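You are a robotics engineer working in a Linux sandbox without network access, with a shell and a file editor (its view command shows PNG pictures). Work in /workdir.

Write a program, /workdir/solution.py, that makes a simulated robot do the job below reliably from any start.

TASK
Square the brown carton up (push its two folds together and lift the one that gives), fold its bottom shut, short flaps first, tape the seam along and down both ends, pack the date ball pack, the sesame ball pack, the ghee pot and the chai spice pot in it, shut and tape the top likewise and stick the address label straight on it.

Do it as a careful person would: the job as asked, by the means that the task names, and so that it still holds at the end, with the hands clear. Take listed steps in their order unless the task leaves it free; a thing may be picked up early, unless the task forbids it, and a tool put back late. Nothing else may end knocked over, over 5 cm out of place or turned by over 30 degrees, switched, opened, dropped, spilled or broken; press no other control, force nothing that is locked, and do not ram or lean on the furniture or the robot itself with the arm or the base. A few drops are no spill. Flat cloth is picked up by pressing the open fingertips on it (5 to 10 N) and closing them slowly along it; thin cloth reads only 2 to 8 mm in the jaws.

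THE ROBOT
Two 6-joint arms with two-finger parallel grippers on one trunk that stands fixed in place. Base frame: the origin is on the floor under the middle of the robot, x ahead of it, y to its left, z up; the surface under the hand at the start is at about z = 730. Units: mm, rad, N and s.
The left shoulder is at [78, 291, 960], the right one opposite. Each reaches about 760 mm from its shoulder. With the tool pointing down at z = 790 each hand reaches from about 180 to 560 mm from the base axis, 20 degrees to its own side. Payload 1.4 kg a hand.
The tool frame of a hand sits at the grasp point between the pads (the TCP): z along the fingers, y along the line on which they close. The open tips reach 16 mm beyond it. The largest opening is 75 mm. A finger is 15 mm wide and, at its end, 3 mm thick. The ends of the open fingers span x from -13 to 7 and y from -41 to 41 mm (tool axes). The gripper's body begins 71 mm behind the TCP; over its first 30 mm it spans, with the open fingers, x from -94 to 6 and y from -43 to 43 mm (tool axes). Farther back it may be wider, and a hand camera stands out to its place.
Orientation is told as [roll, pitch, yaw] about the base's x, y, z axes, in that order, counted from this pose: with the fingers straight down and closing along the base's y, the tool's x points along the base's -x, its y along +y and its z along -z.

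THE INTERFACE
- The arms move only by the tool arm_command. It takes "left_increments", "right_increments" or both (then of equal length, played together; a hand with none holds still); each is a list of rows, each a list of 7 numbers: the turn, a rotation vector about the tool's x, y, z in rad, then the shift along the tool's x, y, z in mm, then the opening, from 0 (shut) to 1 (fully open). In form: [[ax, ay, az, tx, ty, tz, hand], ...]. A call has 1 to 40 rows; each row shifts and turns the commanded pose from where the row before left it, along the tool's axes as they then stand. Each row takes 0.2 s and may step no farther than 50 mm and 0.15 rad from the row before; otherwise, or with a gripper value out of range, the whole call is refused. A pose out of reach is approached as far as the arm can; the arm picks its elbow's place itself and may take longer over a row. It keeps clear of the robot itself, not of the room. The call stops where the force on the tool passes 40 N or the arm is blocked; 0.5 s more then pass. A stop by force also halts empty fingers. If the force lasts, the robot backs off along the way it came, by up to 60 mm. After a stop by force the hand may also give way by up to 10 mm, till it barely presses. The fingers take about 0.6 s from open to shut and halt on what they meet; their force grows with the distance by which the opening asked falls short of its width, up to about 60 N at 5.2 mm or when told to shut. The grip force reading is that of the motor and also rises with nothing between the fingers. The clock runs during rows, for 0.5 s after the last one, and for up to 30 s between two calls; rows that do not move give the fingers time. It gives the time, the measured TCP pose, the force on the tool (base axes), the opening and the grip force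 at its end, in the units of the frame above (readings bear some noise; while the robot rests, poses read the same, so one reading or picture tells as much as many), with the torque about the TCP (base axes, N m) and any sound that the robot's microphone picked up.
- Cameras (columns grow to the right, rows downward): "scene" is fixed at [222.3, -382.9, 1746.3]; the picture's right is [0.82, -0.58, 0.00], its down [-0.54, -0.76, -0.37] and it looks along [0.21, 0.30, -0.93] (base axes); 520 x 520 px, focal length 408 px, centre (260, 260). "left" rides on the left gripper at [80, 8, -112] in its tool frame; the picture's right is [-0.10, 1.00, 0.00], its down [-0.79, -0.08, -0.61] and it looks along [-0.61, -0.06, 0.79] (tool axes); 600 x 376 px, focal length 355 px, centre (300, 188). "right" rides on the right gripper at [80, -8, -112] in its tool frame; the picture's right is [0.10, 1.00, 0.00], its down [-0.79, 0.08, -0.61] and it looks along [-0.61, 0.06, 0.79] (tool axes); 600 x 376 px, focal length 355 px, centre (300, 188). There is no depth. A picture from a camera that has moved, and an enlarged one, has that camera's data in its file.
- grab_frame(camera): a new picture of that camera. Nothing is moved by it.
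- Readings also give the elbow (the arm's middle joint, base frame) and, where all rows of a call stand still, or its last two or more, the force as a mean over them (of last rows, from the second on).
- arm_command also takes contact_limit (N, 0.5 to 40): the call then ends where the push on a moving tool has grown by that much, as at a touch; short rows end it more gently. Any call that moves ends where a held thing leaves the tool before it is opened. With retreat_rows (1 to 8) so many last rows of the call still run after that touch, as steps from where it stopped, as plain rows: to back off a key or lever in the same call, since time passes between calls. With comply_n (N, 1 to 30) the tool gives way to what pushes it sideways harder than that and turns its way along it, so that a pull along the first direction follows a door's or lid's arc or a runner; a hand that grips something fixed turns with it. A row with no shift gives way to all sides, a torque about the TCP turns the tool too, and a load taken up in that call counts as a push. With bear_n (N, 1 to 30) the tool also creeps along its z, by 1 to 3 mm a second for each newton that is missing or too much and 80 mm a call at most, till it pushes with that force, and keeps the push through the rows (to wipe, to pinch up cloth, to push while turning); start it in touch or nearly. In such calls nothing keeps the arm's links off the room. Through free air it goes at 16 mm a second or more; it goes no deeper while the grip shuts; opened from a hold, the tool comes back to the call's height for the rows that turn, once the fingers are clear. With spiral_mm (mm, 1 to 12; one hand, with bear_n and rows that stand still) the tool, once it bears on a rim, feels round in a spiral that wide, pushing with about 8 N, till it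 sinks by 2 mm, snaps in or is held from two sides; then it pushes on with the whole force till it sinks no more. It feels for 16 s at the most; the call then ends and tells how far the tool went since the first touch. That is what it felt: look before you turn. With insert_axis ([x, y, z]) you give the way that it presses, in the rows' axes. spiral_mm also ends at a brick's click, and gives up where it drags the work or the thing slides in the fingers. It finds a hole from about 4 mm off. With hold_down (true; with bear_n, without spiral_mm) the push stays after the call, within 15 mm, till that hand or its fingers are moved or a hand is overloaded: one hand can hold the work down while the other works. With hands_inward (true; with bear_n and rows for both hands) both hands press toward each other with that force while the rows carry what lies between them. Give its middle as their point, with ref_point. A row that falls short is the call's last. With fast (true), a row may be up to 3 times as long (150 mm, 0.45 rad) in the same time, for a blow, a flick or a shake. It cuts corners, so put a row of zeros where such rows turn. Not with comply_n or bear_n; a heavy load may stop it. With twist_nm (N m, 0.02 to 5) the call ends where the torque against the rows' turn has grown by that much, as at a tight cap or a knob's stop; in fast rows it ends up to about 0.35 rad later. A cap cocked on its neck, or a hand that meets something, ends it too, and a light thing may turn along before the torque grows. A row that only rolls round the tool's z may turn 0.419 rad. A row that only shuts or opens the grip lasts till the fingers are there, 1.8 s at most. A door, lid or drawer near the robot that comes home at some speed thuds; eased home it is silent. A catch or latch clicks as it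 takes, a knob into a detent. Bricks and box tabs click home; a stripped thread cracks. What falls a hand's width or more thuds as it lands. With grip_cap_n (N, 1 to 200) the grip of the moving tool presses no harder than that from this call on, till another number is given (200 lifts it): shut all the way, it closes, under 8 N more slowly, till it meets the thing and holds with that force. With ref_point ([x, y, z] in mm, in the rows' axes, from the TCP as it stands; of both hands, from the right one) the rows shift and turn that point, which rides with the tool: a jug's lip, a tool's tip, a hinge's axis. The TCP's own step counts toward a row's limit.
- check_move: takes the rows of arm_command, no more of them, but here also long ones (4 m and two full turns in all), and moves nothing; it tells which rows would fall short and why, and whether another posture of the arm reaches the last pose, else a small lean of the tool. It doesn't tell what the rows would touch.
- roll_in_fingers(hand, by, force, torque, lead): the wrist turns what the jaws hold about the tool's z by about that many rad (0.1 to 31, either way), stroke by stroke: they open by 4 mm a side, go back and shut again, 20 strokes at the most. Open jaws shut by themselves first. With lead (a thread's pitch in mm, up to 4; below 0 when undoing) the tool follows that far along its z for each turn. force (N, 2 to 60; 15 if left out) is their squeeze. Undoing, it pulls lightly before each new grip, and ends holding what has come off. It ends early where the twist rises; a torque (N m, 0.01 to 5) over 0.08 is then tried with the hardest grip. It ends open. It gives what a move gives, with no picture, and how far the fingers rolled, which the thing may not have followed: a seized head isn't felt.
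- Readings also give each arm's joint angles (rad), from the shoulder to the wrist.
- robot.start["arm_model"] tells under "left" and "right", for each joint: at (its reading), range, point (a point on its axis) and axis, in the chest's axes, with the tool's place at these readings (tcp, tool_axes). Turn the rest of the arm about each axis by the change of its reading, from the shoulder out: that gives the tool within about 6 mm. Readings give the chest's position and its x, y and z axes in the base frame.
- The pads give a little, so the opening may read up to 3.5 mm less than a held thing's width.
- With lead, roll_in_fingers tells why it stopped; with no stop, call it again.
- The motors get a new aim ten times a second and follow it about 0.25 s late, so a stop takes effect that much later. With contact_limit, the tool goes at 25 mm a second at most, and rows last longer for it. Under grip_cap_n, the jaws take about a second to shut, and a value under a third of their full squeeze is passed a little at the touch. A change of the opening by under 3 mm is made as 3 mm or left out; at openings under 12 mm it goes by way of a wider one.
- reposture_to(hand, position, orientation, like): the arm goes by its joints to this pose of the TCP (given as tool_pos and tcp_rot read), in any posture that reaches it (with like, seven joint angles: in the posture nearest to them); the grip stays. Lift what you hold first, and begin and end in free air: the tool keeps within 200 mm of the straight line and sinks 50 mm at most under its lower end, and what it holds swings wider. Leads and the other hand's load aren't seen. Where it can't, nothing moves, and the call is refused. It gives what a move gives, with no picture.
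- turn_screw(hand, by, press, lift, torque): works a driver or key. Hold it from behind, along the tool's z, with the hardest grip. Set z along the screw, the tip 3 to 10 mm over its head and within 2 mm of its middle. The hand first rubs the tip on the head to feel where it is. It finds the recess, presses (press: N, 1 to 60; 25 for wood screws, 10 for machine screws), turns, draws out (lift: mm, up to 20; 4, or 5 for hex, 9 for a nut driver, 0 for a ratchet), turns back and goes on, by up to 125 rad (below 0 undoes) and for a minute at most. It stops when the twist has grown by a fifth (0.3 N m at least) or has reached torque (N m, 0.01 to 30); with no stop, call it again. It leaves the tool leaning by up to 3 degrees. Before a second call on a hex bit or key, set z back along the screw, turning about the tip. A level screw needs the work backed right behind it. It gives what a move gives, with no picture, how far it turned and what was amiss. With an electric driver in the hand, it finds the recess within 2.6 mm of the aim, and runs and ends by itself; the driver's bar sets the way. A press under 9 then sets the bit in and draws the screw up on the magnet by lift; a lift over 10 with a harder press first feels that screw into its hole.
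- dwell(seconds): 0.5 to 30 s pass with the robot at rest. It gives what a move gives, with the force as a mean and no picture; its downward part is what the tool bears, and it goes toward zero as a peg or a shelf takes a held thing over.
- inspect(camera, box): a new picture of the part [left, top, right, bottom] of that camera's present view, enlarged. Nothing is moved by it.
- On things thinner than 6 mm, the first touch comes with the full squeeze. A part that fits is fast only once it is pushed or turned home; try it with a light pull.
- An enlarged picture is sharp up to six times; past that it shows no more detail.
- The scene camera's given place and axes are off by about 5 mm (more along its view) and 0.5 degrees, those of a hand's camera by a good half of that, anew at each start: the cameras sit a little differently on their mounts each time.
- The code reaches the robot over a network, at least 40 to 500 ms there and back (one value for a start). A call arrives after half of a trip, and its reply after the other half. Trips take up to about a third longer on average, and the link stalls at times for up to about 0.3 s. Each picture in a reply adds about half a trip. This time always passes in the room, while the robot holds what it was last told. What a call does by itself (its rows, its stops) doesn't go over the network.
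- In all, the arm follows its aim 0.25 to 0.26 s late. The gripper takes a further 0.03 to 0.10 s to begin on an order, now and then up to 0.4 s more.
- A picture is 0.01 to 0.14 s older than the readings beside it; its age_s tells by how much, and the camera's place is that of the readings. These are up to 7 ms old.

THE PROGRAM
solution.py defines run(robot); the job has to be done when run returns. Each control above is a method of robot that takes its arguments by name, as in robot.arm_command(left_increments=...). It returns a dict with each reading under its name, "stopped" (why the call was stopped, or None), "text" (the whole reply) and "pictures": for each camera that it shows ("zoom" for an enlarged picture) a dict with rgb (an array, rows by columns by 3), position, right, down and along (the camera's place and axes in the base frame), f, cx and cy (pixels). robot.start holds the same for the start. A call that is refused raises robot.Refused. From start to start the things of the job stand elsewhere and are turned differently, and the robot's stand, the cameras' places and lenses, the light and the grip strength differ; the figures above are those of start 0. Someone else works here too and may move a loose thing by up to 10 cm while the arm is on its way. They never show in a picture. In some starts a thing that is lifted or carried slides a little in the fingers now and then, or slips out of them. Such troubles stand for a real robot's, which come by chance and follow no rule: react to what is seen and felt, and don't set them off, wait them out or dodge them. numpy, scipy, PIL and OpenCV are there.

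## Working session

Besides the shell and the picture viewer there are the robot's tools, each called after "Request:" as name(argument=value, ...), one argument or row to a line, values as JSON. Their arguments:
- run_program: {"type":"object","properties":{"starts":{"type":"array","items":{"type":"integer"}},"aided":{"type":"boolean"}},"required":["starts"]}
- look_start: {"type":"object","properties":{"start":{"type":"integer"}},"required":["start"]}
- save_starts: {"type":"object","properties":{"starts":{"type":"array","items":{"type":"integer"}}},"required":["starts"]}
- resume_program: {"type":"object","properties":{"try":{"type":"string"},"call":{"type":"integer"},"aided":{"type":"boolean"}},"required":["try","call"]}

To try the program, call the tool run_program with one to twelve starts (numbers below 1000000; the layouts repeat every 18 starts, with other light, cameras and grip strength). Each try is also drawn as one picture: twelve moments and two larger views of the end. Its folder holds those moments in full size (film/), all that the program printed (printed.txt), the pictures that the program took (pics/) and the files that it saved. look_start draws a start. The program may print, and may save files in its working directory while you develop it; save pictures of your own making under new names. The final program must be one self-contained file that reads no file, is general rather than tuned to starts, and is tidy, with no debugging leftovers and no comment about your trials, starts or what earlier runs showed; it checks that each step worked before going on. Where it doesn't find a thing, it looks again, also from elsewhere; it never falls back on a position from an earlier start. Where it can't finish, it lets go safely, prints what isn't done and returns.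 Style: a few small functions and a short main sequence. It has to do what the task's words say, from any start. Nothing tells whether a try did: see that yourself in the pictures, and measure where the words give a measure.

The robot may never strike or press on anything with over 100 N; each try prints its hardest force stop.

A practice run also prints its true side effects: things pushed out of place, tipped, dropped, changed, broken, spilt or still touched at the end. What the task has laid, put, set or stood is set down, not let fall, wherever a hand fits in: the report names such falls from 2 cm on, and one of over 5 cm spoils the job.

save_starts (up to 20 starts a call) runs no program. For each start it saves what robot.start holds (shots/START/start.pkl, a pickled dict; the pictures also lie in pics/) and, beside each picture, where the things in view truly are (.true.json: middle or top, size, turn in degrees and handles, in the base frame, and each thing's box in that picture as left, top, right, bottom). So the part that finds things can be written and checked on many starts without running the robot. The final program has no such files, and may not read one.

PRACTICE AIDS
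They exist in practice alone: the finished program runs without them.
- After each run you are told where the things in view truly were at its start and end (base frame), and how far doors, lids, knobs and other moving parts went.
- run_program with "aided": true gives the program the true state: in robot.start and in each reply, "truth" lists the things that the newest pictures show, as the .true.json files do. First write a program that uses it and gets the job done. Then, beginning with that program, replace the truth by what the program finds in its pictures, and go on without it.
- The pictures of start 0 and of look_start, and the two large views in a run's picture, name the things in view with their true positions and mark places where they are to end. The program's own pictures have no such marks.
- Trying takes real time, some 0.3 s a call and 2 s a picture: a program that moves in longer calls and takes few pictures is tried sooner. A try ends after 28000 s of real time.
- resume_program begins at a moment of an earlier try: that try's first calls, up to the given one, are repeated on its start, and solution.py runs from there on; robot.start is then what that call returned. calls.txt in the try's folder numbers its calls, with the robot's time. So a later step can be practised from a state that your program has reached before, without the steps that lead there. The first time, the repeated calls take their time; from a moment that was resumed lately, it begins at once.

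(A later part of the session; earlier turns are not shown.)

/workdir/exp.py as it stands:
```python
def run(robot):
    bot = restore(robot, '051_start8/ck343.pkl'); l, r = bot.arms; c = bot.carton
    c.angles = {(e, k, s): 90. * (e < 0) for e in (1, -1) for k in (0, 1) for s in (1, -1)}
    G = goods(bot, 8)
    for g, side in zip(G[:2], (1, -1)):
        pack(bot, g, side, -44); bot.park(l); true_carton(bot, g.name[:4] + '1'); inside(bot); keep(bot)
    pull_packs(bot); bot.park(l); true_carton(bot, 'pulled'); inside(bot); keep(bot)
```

```bash
cd /workdir && ls && wc -l src/*.py exp.py
```

```text
D.npy
cal1.py
cal2.py
cal3.py
cal4.py
cal5.py
dry.py
exp.py
kin.py
lay.py
lib0.py
lib1.py
m.sh
mk.sh
mont.py
obs8.pkl
pics
rect.py
runs
shots
solution.py
src
start0
t.py
t2.py
t3.py
v
  337 src/a_core.py
  143 src/b_bot.py
  133 src/d_job.py
   88 src/e_gun.py
   88 src/f_pack.py
  148 src/z_dev.py
    7 exp.py
  944 total
```

```bash
cd /workdir && cat src/a_core.py
```

```text
"""Square up, tape, pack, seal and label a carton with two arms. Units: mm, N, degrees unless noted."""
import itertools

import cv2
import numpy as np
from scipy.optimize import least_squares
from scipy.sparse.csgraph import dijkstra
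from scipy.spatial.distance import cdist
from scipy.spatial.transform import Rotation


class Failed(Exception):
    """A step did not work out."""


# ---------------------------------------------------------------- geometry

EX, EY, EZ = np.eye(3)
DOWN = np.diag([-1., 1., -1.])
norm = np.linalg.norm


def dot(a, b):
    return (a * b).sum(-1)


def unit(v):
    return v / norm(v, axis=-1, keepdims=True)


def rot(vector):
    return Rotation.from_rotvec(vector).as_matrix()


def rotvec(R):
    return Rotation.from_matrix(R).as_rotvec()


def Rx(angle):
    return rot(np.multiply.outer(np.radians(angle), EX))


def Ry(angle):
    return rot(np.multiply.outer(np.radians(angle), EY))


def Rz(angle):
    return rot(np.multiply.outer(np.radians(angle), EZ))


def arc(angle, a, b):
    """The direction that lies `angle` from a toward b."""
    return np.cos(np.radians(angle)) * a + np.sin(np.radians(angle)) * b


def heading(v):
    return np.degrees(np.arctan2(v[1], v[0]))


def frame(x, z):
    return np.column_stack([x, np.cross(z, x), z])


def grid(*values):
    """Every combination, as one array for each list of values."""
    return np.array(list(itertools.product(*values)), float).T


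def box(centre, size, R=np.eye(3)):
    return np.array(centre, float), np.array(size, float) / 2, R


def gaps(balls, boxes, others=()):
    """Distance of each ball (x, y, z, radius) from the nearest box or other ball."""
    points = balls[..., :3].reshape(-1, 3).T.astype(np.float32)
    best = np.full(points.shape[1], 500, np.float32)
    for centre, half, R in boxes:
        out = abs(np.float32(R.T) @ points - np.float32(centre @ R)[:, None]) - np.float32(half)[:, None]
        best = np.minimum(best, np.sqrt((np.maximum(out, 0) ** 2).sum(0)) + np.minimum(out.max(0), 0))
    for some in np.array_split(np.float32(others).reshape(-1, 4), 8) if len(others) else ():
        squares = (points ** 2).sum(0) + (some[:, :3] ** 2).sum(1)[:, None] - 2 * some[:, :3] @ points
        best = np.minimum(best, (np.sqrt(abs(squares)) - some[:, 3:]).min(0, initial=500))
    return best.reshape(balls.shape[:-1]) - balls[..., 3]


# ---------------------------------------------------------------- arm model (joint angles in rad)

Q_LOW = np.array([-2.583, -1.535, .42, -1.535, .2, -2.059])
Q_HIGH = np.array([3.019, 2.059, 2.85, 1.535, 2.94, 2.059])
STIFFNESS = np.array([80, 80, 80, 10, 10, 10.])          # N m / rad of the joint servos
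FRICTION = np.array([.4, .6, .6, .08, .05, .04])         # N m
FLEX = np.radians([.04, .04, .02, .4, .7, .7])           # per N m, unseen by the encoders
BACKLASH = np.radians([0, 0, 0, .15, .15, 0])
TIP = np.array([-3, 0, 16.])


def shoulder(side):
    return np.array([60, 300 * side, 960.])


def chain(side, q):
    """Tool position and axes, and each joint's point and axis."""
    q0, q1, q2, q3, q4, q5 = np.degrees(np.moveaxis(q, -1, 0))[..., None]
    out = arc(-side * q0, EX, EY)
    across, up = np.cross(EZ, out), EZ + 0 * out
    fore, hand, swing = q1 + q2 - 90, q1 + q2 + q3 - 90, side * (q4 - 90)
    base = shoulder(side) + 0 * out
    elbow = base + 20 * out + 264 * arc(q1, up, out)
    wrist = elbow + 245 * arc(fore, out, -up) + 60 * arc(fore, up, out)
    ahead, above = arc(hand, out, -up), arc(hand, up, out)
    knuckle = wrist + 74 * ahead
    z = arc(swing, ahead, across)
    y = arc(-side * q5, arc(swing, across, -ahead), above)
    x = np.cross(y, z)
    return (knuckle + 166.3 * z + 44 * x, np.stack([x, y, z], -1),
            np.stack([base, base + 20 * out, elbow, wrist, knuckle, knuckle], -2),
            np.stack([-side * up, across, across, across, side * above, -side * z], -2))


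def solve(side, p, R):
    """Joint angles for tool poses."""
    x, z = R[..., 0], R[..., 2]
    knuckle = p - 166.3 * z - 44 * x - shoulder(side)
    out = unit(knuckle * [1, 1, 0])
    pitch = np.arctan2(-z[..., 2], dot(z, out))
    r, h = dot(knuckle, out) - 20 - 74 * np.cos(pitch), knuckle[..., 2] + 74 * np.sin(pitch)
    span = np.hypot(r, h)
    q1 = np.arctan2(r, h) - np.arccos(np.clip((264 ** 2 + span ** 2 - 245 ** 2 - 60 ** 2) / (528 * span), -1, 1))
    fore = np.arctan2(264 * np.cos(q1) - h, r - 264 * np.sin(q1)) + np.arctan2(60, 245)
    level = -arc(np.degrees(pitch)[..., None], EZ, out)
    return np.stack([-side * np.arctan2(out[..., 1], out[..., 0]), q1, fore - q1 + np.pi / 2, pitch - fore,
                     np.pi / 2 + side * np.arcsin(np.clip(dot(z, np.cross(EZ, out)), -1, 1)),
                     -side * np.arctan2(dot(np.cross(level, x), z), dot(level, x))], -1)


def torques(links, force, at):
    """Joint torques of a force that acts at a point of the tool."""
    p, R, points, axes = links
    return dot(np.cross((p + R @ at)[..., None, :] - points, np.asarray(force)[..., None, :]), axes) / 1000


def own_weight(links):
    _, R, points, axes = links
    middles = [*np.moveaxis(points[..., 1:, :] + points[..., [2, 3, 4, 5, 5], :], -2, 0) / 2]
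    middles[4] = middles[4] + 80 * R[..., 2]
    return sum(dot(np.cross(c[..., None, :] - points, -9.81e-3 * mass * EZ), axes) * (np.arange(6) <= k + 1)
               for k, (mass, c) in enumerate(zip((1.2, 1., .45, .4, .7), middles)))


def hand_balls(opening):
    """The gripper and its camera as balls in the tool frame."""
    finger = ((14, 2, -11), (6, 3, -19), (-4, 4, -28), (-16, 5, -39), (-30, 7, -52), (-46, 9, -72), (-60, 11, -94))
    return np.array([(x, s * (opening / 2 + r), z, r) for z, r, back in finger for s in (1, -1)
                     for x in np.linspace(5 - r, back + r, 2 - back // 36)]
                    + [(x, y, -85, 17) for x in (-80, -56, -32, -8) for y in (-29, 0, 29)]
                    + [(-44, 0, -120, 36), (-44, 0, -150, 36), (88, 0, -120, 22)]
                    + [(x, 0, -125, 9) for x in (5, 25, 45, 62)], float)


def link_balls(points):
    shares = ((1, .6), (2, 0), (2, .25), (2, .5), (2, .75), (3, 0), (3, .5), (4, 0))
    centres = np.stack([(1 - k) * points[..., i, :] + k * points[..., i + 1, :] for i, k in shares], -2)
    return np.concatenate([centres, np.full(centres.shape[:-1] + (1,), 44.)], -1)


class Arm:
    """One arm. `goal` is the true pose wanted of its working `point`, which is to push with `force`."""

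    def __init__(self, hand, reply):
        self.hand, self.side = hand, 1 if hand == 'left' else -1
        self.errors = np.zeros(11)                       # joint offsets (rad), base shift, base tilt (rad)
        self.point, self.grip = TIP, 1.
        self.mass, self.centre, self.held = 0, np.zeros(3), np.zeros((0, 4))
        self.read(reply)
        self.restart()

    def read(self, reply):
        self.q = np.delete(reply[self.hand + '_joint angles'], 2)
        self.reading = (np.array(reply[self.hand + '_tool_pos'], float),
                        Rotation.from_euler('xyz', reply[self.hand + '_tcp_rot']).as_matrix() @ DOWN)
        self.opening = reply[self.hand + '_opening']

    def restart(self):
        """Go on from where the arm stands, as the robot does after a stop."""
        self.command, self.force, self.trim = self.reading, np.zeros(3), np.zeros(6)
        self.goal = self.pose()

    def strain(self, links, force):
        return torques(links, -9.81 * self.mass * EZ, self.centre) - torques(links, force, self.point)

    def bend(self, q, force):
        links = chain(self.side, q)
        load = own_weight(links) + self.strain(links, force)
        return self.errors[:6] + FLEX * load + BACKLASH * np.tanh(load / .1)

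    def tool(self, q=None):
        """The true tool pose at these joint readings."""
        q = self.q if q is None else q
        p, R = chain(self.side, q + self.bend(q, self.force))[:2]
        tilt, base = rot([*self.errors[9:], 0]), shoulder(self.side)
        return (p - base) @ tilt.T + base + self.errors[6:9], tilt @ R

    def pose(self):
        p, R = self.tool()
        return p + R @ self.point, R

    def correct(self, bear=np.zeros(3)):
        """Trim the command by what the point misses of its goal, except the way it bears on something."""
        miss = self.goal[0] - self.pose()[0]
        rest = (miss @ bear) * bear
        self.trim = self.trim + .7 * (self.motors(self.goal[0] - rest, self.goal[1], self.force)[0] - self.q)
        return norm(miss - rest)

    def use(self, point):
        """Work with another point of the tool."""
        p, R = self.goal
        self.goal, self.point = (p + R @ (np.array(point) - self.point), R), np.array(point, float)

    def motors(self, p, R, force):
        """Joint readings at a true pose of the working point, and the command that holds it there."""
        tilt, base = rot([*self.errors[9:], 0]), shoulder(self.side)
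        q = solve(self.side, (p - R @ self.point - base - self.errors[6:9]) @ tilt + base, tilt.T @ R)
        seen = q - self.bend(q, force)
        return seen, seen - self.strain(chain(self.side, q), force) / STIFFNESS

    def aim(self, p, R, force):
        command = self.motors(p, R, force)[1] + self.trim
        return chain(self.side, np.clip(command, Q_LOW + .004, Q_HIGH - .004))[:2]

    def felt(self):
        """The force that the working point exerts, from the servos' deflection."""
        links = chain(self.side, self.q)
        torque = STIFFNESS * (solve(self.side, *self.command) - self.q) + self.strain(links, np.zeros(3))
        levers = np.array([torques(links, e, self.point) for e in np.eye(3)]).T
        return np.linalg.lstsq(levers / FRICTION[:, None], torque / FRICTION, rcond=None)[0]

    def margin(self, p, R, force=np.zeros(3)):
        """How far (rad) poses are from the arm's limits."""
        both = np.stack(self.motors(p, R, force))
        knuckle = p - R @ (self.point + [44, 0, 166.3]) - shoulder(self.side)
        return np.minimum(np.minimum(both - Q_LOW, Q_HIGH - both).min((0, -1)), norm(knuckle[..., :2], axis=-1) / 200 - .6)

    def shape(self, grip=None):
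        return np.vstack([hand_balls(75 * (self.grip if grip is None else grip)), self.held])

    def balls(self, p, R, grip=None):
        """The arm with its load, at poses of the working point."""
        shape, tcp = self.shape(grip), p - R @ self.point
        hand = tcp[..., None, :] + shape[:, :3] @ np.swapaxes(R, -1, -2)
        hand = np.concatenate([hand, np.broadcast_to(shape[:, 3:], hand.shape[:-1] + (1,))], -1)
        return np.concatenate([hand, link_balls(chain(self.side, solve(self.side, tcp, R))[2])], -2)

    def room(self, p, R, force, grip=None):
        """The arm where it is, and where its command lies as it pushes; the robot guards the latter."""
        tcp, turn = chain(self.side, solve(self.side, p - R @ self.point, R) - np.subtract(*self.motors(p, R, force)))[:2]
        return np.concatenate([self.balls(p, R, grip), self.balls(tcp + turn @ self.point, turn, grip)], -2)

    def slack(self, R, p, boxes, force=np.zeros(3), others=(), grip=None, **_):
        """Clearance beyond a safety distance that shrinks to a touch at the working point."""
        reach = norm(self.shape(grip)[:, :3] - self.point, axis=1)
        wanted = np.append(np.clip(.2 * reach - 9, -9, 10), [15] * 8)
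        slack = (gaps(self.balls(p, R, grip), boxes) - wanted).min(-1)
        return np.minimum(slack, gaps(self.room(p, R, force, grip), (), others).min(-1) - 22) if len(others) else slack


# ---------------------------------------------------------------- planning

TURNS = np.array([Rz(way) @ Ry(-tilt) @ Rz(yaw - way) @ DOWN for tilt in range(0, 78, 7) for yaw in range(-180, 180, 15)
                  for way in np.linspace(0, 360, int(tilt * .55) + 1, endpoint=False)])


def risk(margin, slack):
    return 10 * np.maximum(.12 - margin, 0) / .12 + np.maximum(.3 - margin, 0) * 3 \
        + np.maximum(-slack, 0) + np.maximum(10 - slack, 0) / 10


def apart(A, B):
    """Angles (rad) between all rotations of two sets."""
    return np.arccos(np.clip((np.float32(A.reshape(-1, 9) @ B.reshape(-1, 9).T) - 1) / 2, -1, 1))


def orient(arm, ways, turns=TURNS, steady=3.):
    """Give each waypoint (p, force, grip, boxes, others) the tool axes that keep clear and within reach.

    A waypoint may bring its own `turns`, with a `p` and a `cost` for each. Returns the cost of the choice."""
    total, layers = None, []
    for way in ways:
        Rs, force = way.pop('turns', turns), way.get('force', np.zeros(3))
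        ps = np.broadcast_to(way['p'], (len(Rs), 3))
        margin, cost = arm.margin(ps, Rs, force), np.broadcast_to(way.pop('cost', 0), len(Rs))
        fit = np.argsort(-margin)[:max(20, (margin > .03).sum())]
        ps, Rs = ps[fit], Rs[fit]
        cost = cost[fit] + risk(margin[fit], arm.slack(**dict(way, p=ps, R=Rs)))
        cost = cost + norm(np.subtract(*arm.motors(ps, Rs, force)), axis=-1) * 3
        best = np.argsort(cost)[:900]
        ps, Rs, cost, links = ps[best], Rs[best], cost[best], None
        if layers:
            turn = apart(Rs, layers[-1][1])
            swerve = cdist(ps - way['p'].reshape(-1, 3).mean(0), layers[-1][0] - middle) / 100
            steps = total + steady * (turn + 4 * turn ** 2 + swerve + 4 * swerve ** 2)
            links, cost = steps.argmin(1), cost + steps.min(1)
        total, middle = cost, way['p'].reshape(-1, 3).mean(0)
        layers.append((ps, Rs, links))
    i = total.argmin()
    for way, (ps, Rs, links) in zip(ways[::-1], layers[::-1]):
        way['p'], way['R'], i = ps[i], Rs[i], None if links is None else links[i]
    return total.min()


def route(arm, p, R, boxes, others):
    """Waypoints to a pose, straight in joint space between detours that keep clear of everything."""
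    poses = [arm.goal, (p, R)]
    for at, turn in poses[:2]:
        back, home = -turn[:, 2], unit((shoulder(arm.side) - at) * [1, 1, 0])
        poses += [(at + d * v, turn) for d in (40, 90, 160) for v in (EZ, back, EZ + home, back + EZ)]
    poses += [(shoulder(arm.side) + Rz(way) @ [r, 0, z], Rz(way) @ Ry(-tilt) @ Rz(roll) @ DOWN)
              for way in range(-60, 61, 20) for r, z, tilt in ((330, 0, 20), (420, 130, 55)) for roll in (-70, 0, 70)]
    at, turn = map(np.array, zip(*poses))
    nodes = solve(arm.side, at - turn @ arm.point, turn)[(arm.margin(at, turn) > .03) | (np.arange(len(at)) < 2)]
    length = norm((nodes[:, None] - nodes) * [500, 400, 300, 250, 200, 130], axis=-1)
    cost, legs = length + 40, {}
    for _ in range(250):
        before, path = dijkstra(cost, indices=0, return_predecessors=True)[1], [1]
        while path[0]:
            path.insert(0, before[path[0]])
        unknown = [leg for leg in zip(path, path[1:]) if leg not in legs]
        for i, j in unknown:
            tcp, turn = chain(arm.side, np.linspace(nodes[i], nodes[j], int(length[i, j] / 14) + 2)[1:])[:2]
            at = tcp + turn @ arm.point
            balls = arm.balls(at, turn)
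            gap = np.minimum(gaps(balls, boxes).min(-1), gaps(balls, (), others).min(-1) - 15)
            cost[i, j] += (np.maximum(28 - gap, 0) ** 2 / 6 + 300 * np.maximum(5 - gap, 0)
                           + 3000 * np.maximum(-arm.margin(at, turn), 0)).sum()
            legs[i, j] = [dict(p=a, R=b) for a, b in zip(at[::-3], turn[::-3])][::-1]
        if not unknown:
            break
    return [way for leg in zip(path, path[1:]) for way in legs[leg]]
```

```bash
cd /workdir && cat src/b_bot.py src/d_job.py
```

```text
# ---------------------------------------------------------------- motion

TABLE = 730


class Bot:
    """Both arms, and the boxes that stand for what is around them."""

    def __init__(self, robot):
        self.robot = robot
        self.arms = self.left, self.right = Arm('left', robot.start), Arm('right', robot.start)
        self.things = {'table': [box((500, 0, TABLE - 100), (900, 2000, 200))],
                       'stand': [box((0, 0, 790), (320, 920, 200))],
                       'wall': [box((500, 640, 1000), (1500, 200, 1000))]}
        self.carton = None

    def boxes(self, *but):
        found = dict(self.things, carton=self.carton.boxes() if self.carton else [])
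        return [b for name, boxes in found.items() if name not in but for b in boxes]

    def other(self, arm):
        other = self.right if arm is self.left else self.left
        return other.room(*other.goal, other.force)

    def move(self, plans, step=25, **options):
        """Play waypoints (p, R, force, grip; what is left out stays) on one or both arms. False if stopped."""
        rows = {arm: [] for arm in plans}
        for ways in zip(*plans.values()):
            ends = [(way.get('p', arm.goal[0]), way.get('R', arm.goal[1]), way.get('force', arm.force) * np.ones(3))
                    for arm, way in zip(plans, ways)]
            count = max(row_count(arm, end, step) for arm, end in zip(plans, ends))
            for arm, way, end in zip(plans, ways, ends):
                arm.grip = way.get('grip', arm.grip)
                rows[arm] += make_rows(arm, end, count)
        for i in range(0, len(rows[arm]), 40):
            reply = self.robot.arm_command(**{arm.hand + '_increments': rows[arm][i:i + 40] for arm in plans}, **options)
            for arm in self.arms:
                arm.read(reply)
            if reply['stopped'] or 'out of reach' in reply['text']:
                for arm in plans:
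                    arm.restart()
                return False
        return True

    def go(self, arm, step=25, **way):
        return self.move({arm: [way]}, step)

    def settle(self, *arms, times=2):
        """Work off what the soft joints lag behind their goal."""
        for _ in range(times):
            for arm in arms:
                arm.correct()
            self.move({arm: [{}] for arm in arms})

    def follow(self, plans, within=3.5, step=8):
        """Go through waypoints one at a time, making up for the load. False where one cannot be reached."""
        for ways in zip(*plans.values()):
            for _ in range(4):
                if not self.move({arm: [way] for arm, way in zip(plans, ways)}, step):
                    return False
                lag = max([arm.correct(way.get('bear', np.zeros(3))) for arm, way in zip(plans, ways)])
                if lag < within:
                    break
            if lag > 3 * within:
                return False
        return True

    def relax(self, *arms):
        for arm in arms:
            arm.trim = np.zeros(6)
        self.move({arm: [dict(force=0)] for arm in arms}, 12)

    def travel(self, arm, p, R, grip=None, but=()):
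        """Go through free air, around everything known."""
        arm.trim, arm.force = np.zeros(6), np.zeros(3)
        arm.grip = arm.grip if grip is None else grip
        for _ in range(2):
            if self.move({arm: route(arm, p, R, self.boxes(*but), self.other(arm))}, 40):
                return
        raise Failed(f'the {arm.hand} arm is held up')

    def park(self, *arms):
        for arm in arms:
            arm.use(TIP)
            turn = Rz(5 if arm.side > 0 else -50)
            self.travel(arm, shoulder(arm.side) + turn @ [260, 0, -10], turn @ DOWN)


def row_count(arm, end, step):
    p, R = arm.aim(*end)
    return int(max(norm(p - arm.command[0]) / step, norm(end[0] - arm.goal[0]) / step,
                   norm(rotvec(arm.command[1].T @ R)) / .12)) + 1


def make_rows(arm, end, count):
    """Increments that take the arm evenly from its goal and force to new ones."""
    (p0, R0), f0, (p1, R1, f1) = arm.goal, arm.force, end
    aim = arm.aim(p0, R0, f0)
    shift, turn, rows = arm.command[0] - aim[0], rotvec(arm.command[1] @ aim[1].T), []
    for k in np.arange(1, count + 1) / count:
        p, R = arm.aim(p0 + k * (p1 - p0), R0 @ rot(k * rotvec(R0.T @ R1)), f0 + k * (f1 - f0))
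        p, R = p + (1 - k) * shift, rot((1 - k) * turn) @ R
        last, axes = arm.command
        parts = int(max(norm(p - last) / 48, norm(rotvec(axes.T @ R)) / .145)) + 1
        part = rotvec(axes.T @ R) / parts
        rows += [[*part, *(axes @ rot(i * part)).T @ (p - last) / parts, arm.grip] for i in range(parts)]
        arm.command = p, R
    arm.goal, arm.force = (p1, R1), f1
    return np.array(rows).tolist()


# ---------------------------------------------------------------- the carton

WALLS = (112, 76.5)          # middle of the end walls and of the long walls
HINGES = (48, 52)            # height of the short and of the long flaps' creases
FLAP = 74
SHORT, LONG = 0, 1


class Carton:
    """A squared carton. Its axes run along it, across it and toward the end that is being shut."""

    def __init__(self, centre, axes):
        self.centre, self.axes = centre, axes
        self.angles = {(end, kind, side): 0. for end in (1, -1) for kind in (SHORT, LONG) for side in (1, -1)}

    def at(self, *local):
        return self.centre + self.axes @ np.array(local, float)

    def flap(self, kind, side, angle, end=1):
        """The middle of a flap's crease, the way the flap points, and its outward normal."""
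        out, up = side * self.axes[:, kind], end * self.axes[:, 2]
        return self.centre + WALLS[kind] * out + HINGES[kind] * up, arc(angle, up, -out), arc(angle, out, up)

    def boxes(self, angles=()):
        walls = [box(self.at(112 * s, 0, 0), (4, 156, 100), self.axes) for s in (1, -1)] \
            + [box(self.at(0, 76.5 * s, 0), (228, 4, 104), self.axes) for s in (1, -1)]
        for (end, kind, side), angle in {**self.angles, **dict(angles)}.items():
            crease, along, normal = self.flap(kind, side, angle, end)
            walls.append(box(crease + FLAP / 2 * along, (FLAP, (146, 218)[kind], 4), frame(along, normal)))
        return walls


# ---------------------------------------------------------------- folding

def finger(side, opening):
    return TIP + [0, side * (opening / 2 + 1.5), 0]


def orient_pair(plans, turns=(TURNS, TURNS)):
    """Orient two hands that work at the same time, each out of the other's way."""
    first, second = plans
    for way, mate in zip(plans[first], plans[second]):
        home = unit(unit((shoulder(second.side) - mate['p']) * [1, 1, 0]) + EZ)
        way['others'] = [(*(mate['p'] + d * home), d / 4 - 15) for d in (30, 70, 120, 180)]
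    for i, (arm, other) in enumerate(((first, second), (second, first), (first, second))):
        cost = orient(arm, plans[arm], turns[i % 2])
        for way, mate in zip(plans[other], plans[arm]):
            way['others'] = arm.room(mate['p'], mate['R'], mate['force'], mate.get('grip'))
    return cost


def flap_way(bot, kind, side, angle, radius, force=0, shift=0, off=5, grip=0, both=False):
    """A fingertip on a flap's outer face."""
    carton = bot.carton
    crease, along, normal = carton.flap(kind, side, angle)
    folded = {(1, kind, s): angle for s in ((1, -1) if both else (side,))}
    return dict(p=crease + radius * along + shift * carton.axes[:, 1 - kind] + off * normal, force=-force * normal,
                grip=grip, boxes=bot.boxes('carton') + carton.boxes(folded))


def straddle(carton, side, tilts, lean=0):
    """Tool axes whose fingers close across the carton, the +y finger toward one long wall."""
    return np.array([carton.axes @ Rz(90 - 90 * side) @ Rx(-lean) @ Ry(-tilt) @ DOWN for tilt in tilts])


def fold_short_flaps(bot, start):
    """Fold both at once; a crease springs back, so they go far beyond level."""
    plans = {}
    for arm, end in ((bot.left, 135), (bot.right, 163)):
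        arm.use(TIP)
        angles = [start, *np.linspace(start, 120, 6), (120 + end) / 2, end]
        plans[arm] = [flap_way(bot, SHORT, arm.side, a, 55, min(2 * i, 4), off=5 if i else 24, both=True)
                      for i, a in enumerate(angles)]
    orient_pair(plans)
    for arm, ways in plans.items():
        bot.travel(arm, ways[0]['p'], ways[0]['R'], 0)
    bot.settle(*plans)
    bot.follow({arm: ways[1:] + [{}] for arm, ways in plans.items()})
    bot.relax(*plans)
    bot.move({arm: [dict(way, force=0) for way in ways[:3:-1]] for arm, ways in plans.items()}, 12)
    bot.move({arm: [dict(p=arm.goal[0] - 50 * arm.goal[1][:, 2])] for arm in plans})
    bot.carton.angles.update({(1, SHORT, 1): 77, (1, SHORT, -1): 92})


def fold_long_flaps(bot):
    """Each is folded while the other hand backs the opposite wall. The left hand ends holding both down."""
    carton, (left, right) = bot.carton, bot.arms
    across = carton.axes[:, 1]
    left.use(finger(-1, 62))
    brace = [dict(flap_way(bot, SHORT, 1, a, 35, f, -15, off, 62 / 75), boxes=bot.boxes('carton'))
             for a, f, off in ((77, 0, 30), (80, 0, 4), (105, 5, 3))]
    orient(left, brace, straddle(carton, -1, range(30, 65, 5))); report(left, brace)
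    R = brace[0]['R']
    bot.park(right)
    bot.travel(left, brace[0]['p'] - 75 * R[:, 2] - 8 * across, R, 62 / 75)
    bot.go(left, p=brace[0]['p'] - 8 * across)
    bot.settle(left, times=1)
    bot.follow({left: brace[1:]})
    carton.angles[1, SHORT, 1] = 100
    show(bot, left); peek(bot, name='brace')

    right.use(finger(-1, 66))
    angles = (0, 0, 8, 18, 30, 45, 60, 75, 88)
    near = [dict(flap_way(bot, LONG, 1, a, 57, min(3 * i, 7), 62, 4 if i else 22, 66 / 75), others=bot.other(right))
            for i, a in enumerate(angles)]
    orient(right, near, straddle(carton, 1, range(-30, 45, 5), 20)); report(right, near)
    bot.travel(right, near[0]['p'], near[0]['R'], 66 / 75)
    bot.settle(right)
    for way, a in zip(near[1:], angles[1:]):
        bot.follow({right: [way], left: [dict(force=brace[-1]['force'] - (way['force'] @ across) * across)]})
        show(bot, left, right); peek(bot, name=f'n{a}')
    carton.angles[1, LONG, 1] = 88
    keep(bot)


def fold_far_flap(bot):
    carton, (left, right) = bot.carton, bot.arms
    across = carton.axes[:, 1]
    right.trim *= 0
    for radius in (50, 43, 36):
        right.use(finger(-1, radius + 8))
        bot.go(right, 4, **flap_way(bot, LONG, 1, 90, radius, 11, 62, 2, (radius + 8) / 75))
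    bot.relax(left)
    bot.go(left, p=left.goal[0] - 95 * left.goal[1][:, 2] - 6 * across)
    carton.angles[1, SHORT, 1] = 88
    left.use(TIP)
    angles = (0, 0, 8, 18, 30, 45, 60, 75, 88)
    far = [flap_way(bot, LONG, -1, a, 60, min(2.6 * i, 7.5), 62, 5 if i else 24) for i, a in enumerate(angles)]
    for way in far:
        way['others'] = right.room(*right.goal, -11 * EZ - (way['force'] @ across) * across)
    orient(left, far); report(left, far[::4])
    bot.travel(left, far[0]['p'], far[0]['R'], 0)
    bot.settle(left)
    for way, a in zip(far[1:], angles[1:]):
        bot.follow({left: [way], right: [dict(force=-11 * EZ - (way['force'] @ across) * across, bear=EZ)]})
        show(bot, left, right); peek(bot, name=f'n{a}')
    bot.relax(left, right)
    bot.move({arm: [dict(p=arm.goal[0] + 65 * EZ + 30 * side * across)] for arm, side in ((left, -1), (right, 1))}, 10)
    carton.angles.update({(1, LONG, side): 46 for side in (1, -1)})


def hold_flaps(bot, shift=55):
    """Press both long flaps shut with the left hand's open fingers."""
    carton, left = bot.carton, bot.left
    left.use(TIP)
    ways = [dict(p=carton.at(shift, 0, 54 + h), force=-f * EZ, grip=g / 75, boxes=bot.boxes('carton'))
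            for h, f, g in ((70, 0, 75), (40, 1, 75), (25, 6, 66), (12, 12, 54), (0, 18, 46))]
    orient(left, ways, straddle(carton, -1, range(15, 65, 5))); report(left, ways[::4])
    bot.travel(left, ways[0]['p'], ways[0]['R'], 1)
    bot.settle(left, times=1)
    for way in ways[1:]:
        bot.follow({left: [dict(way, bear=EZ)]}); show(bot, left); peek(bot)
    carton.angles.update({(1, LONG, side): 90 for side in (1, -1)})


def pinch_ways(bot, arm, stops):
    """A fingertip on an end wall, on the axis that the carton swings about."""
    ways = []
    for middle, along, force, off in stops:
        out = arm.side * along
        ways.append(dict(p=middle + (116 + off) * out, force=-force * out, grip=0, bear=out * (force > 0),
                         boxes=bot.boxes('carton') + [box(middle, (228, 290, 290), frame(along, EZ))]))
    return ways
```

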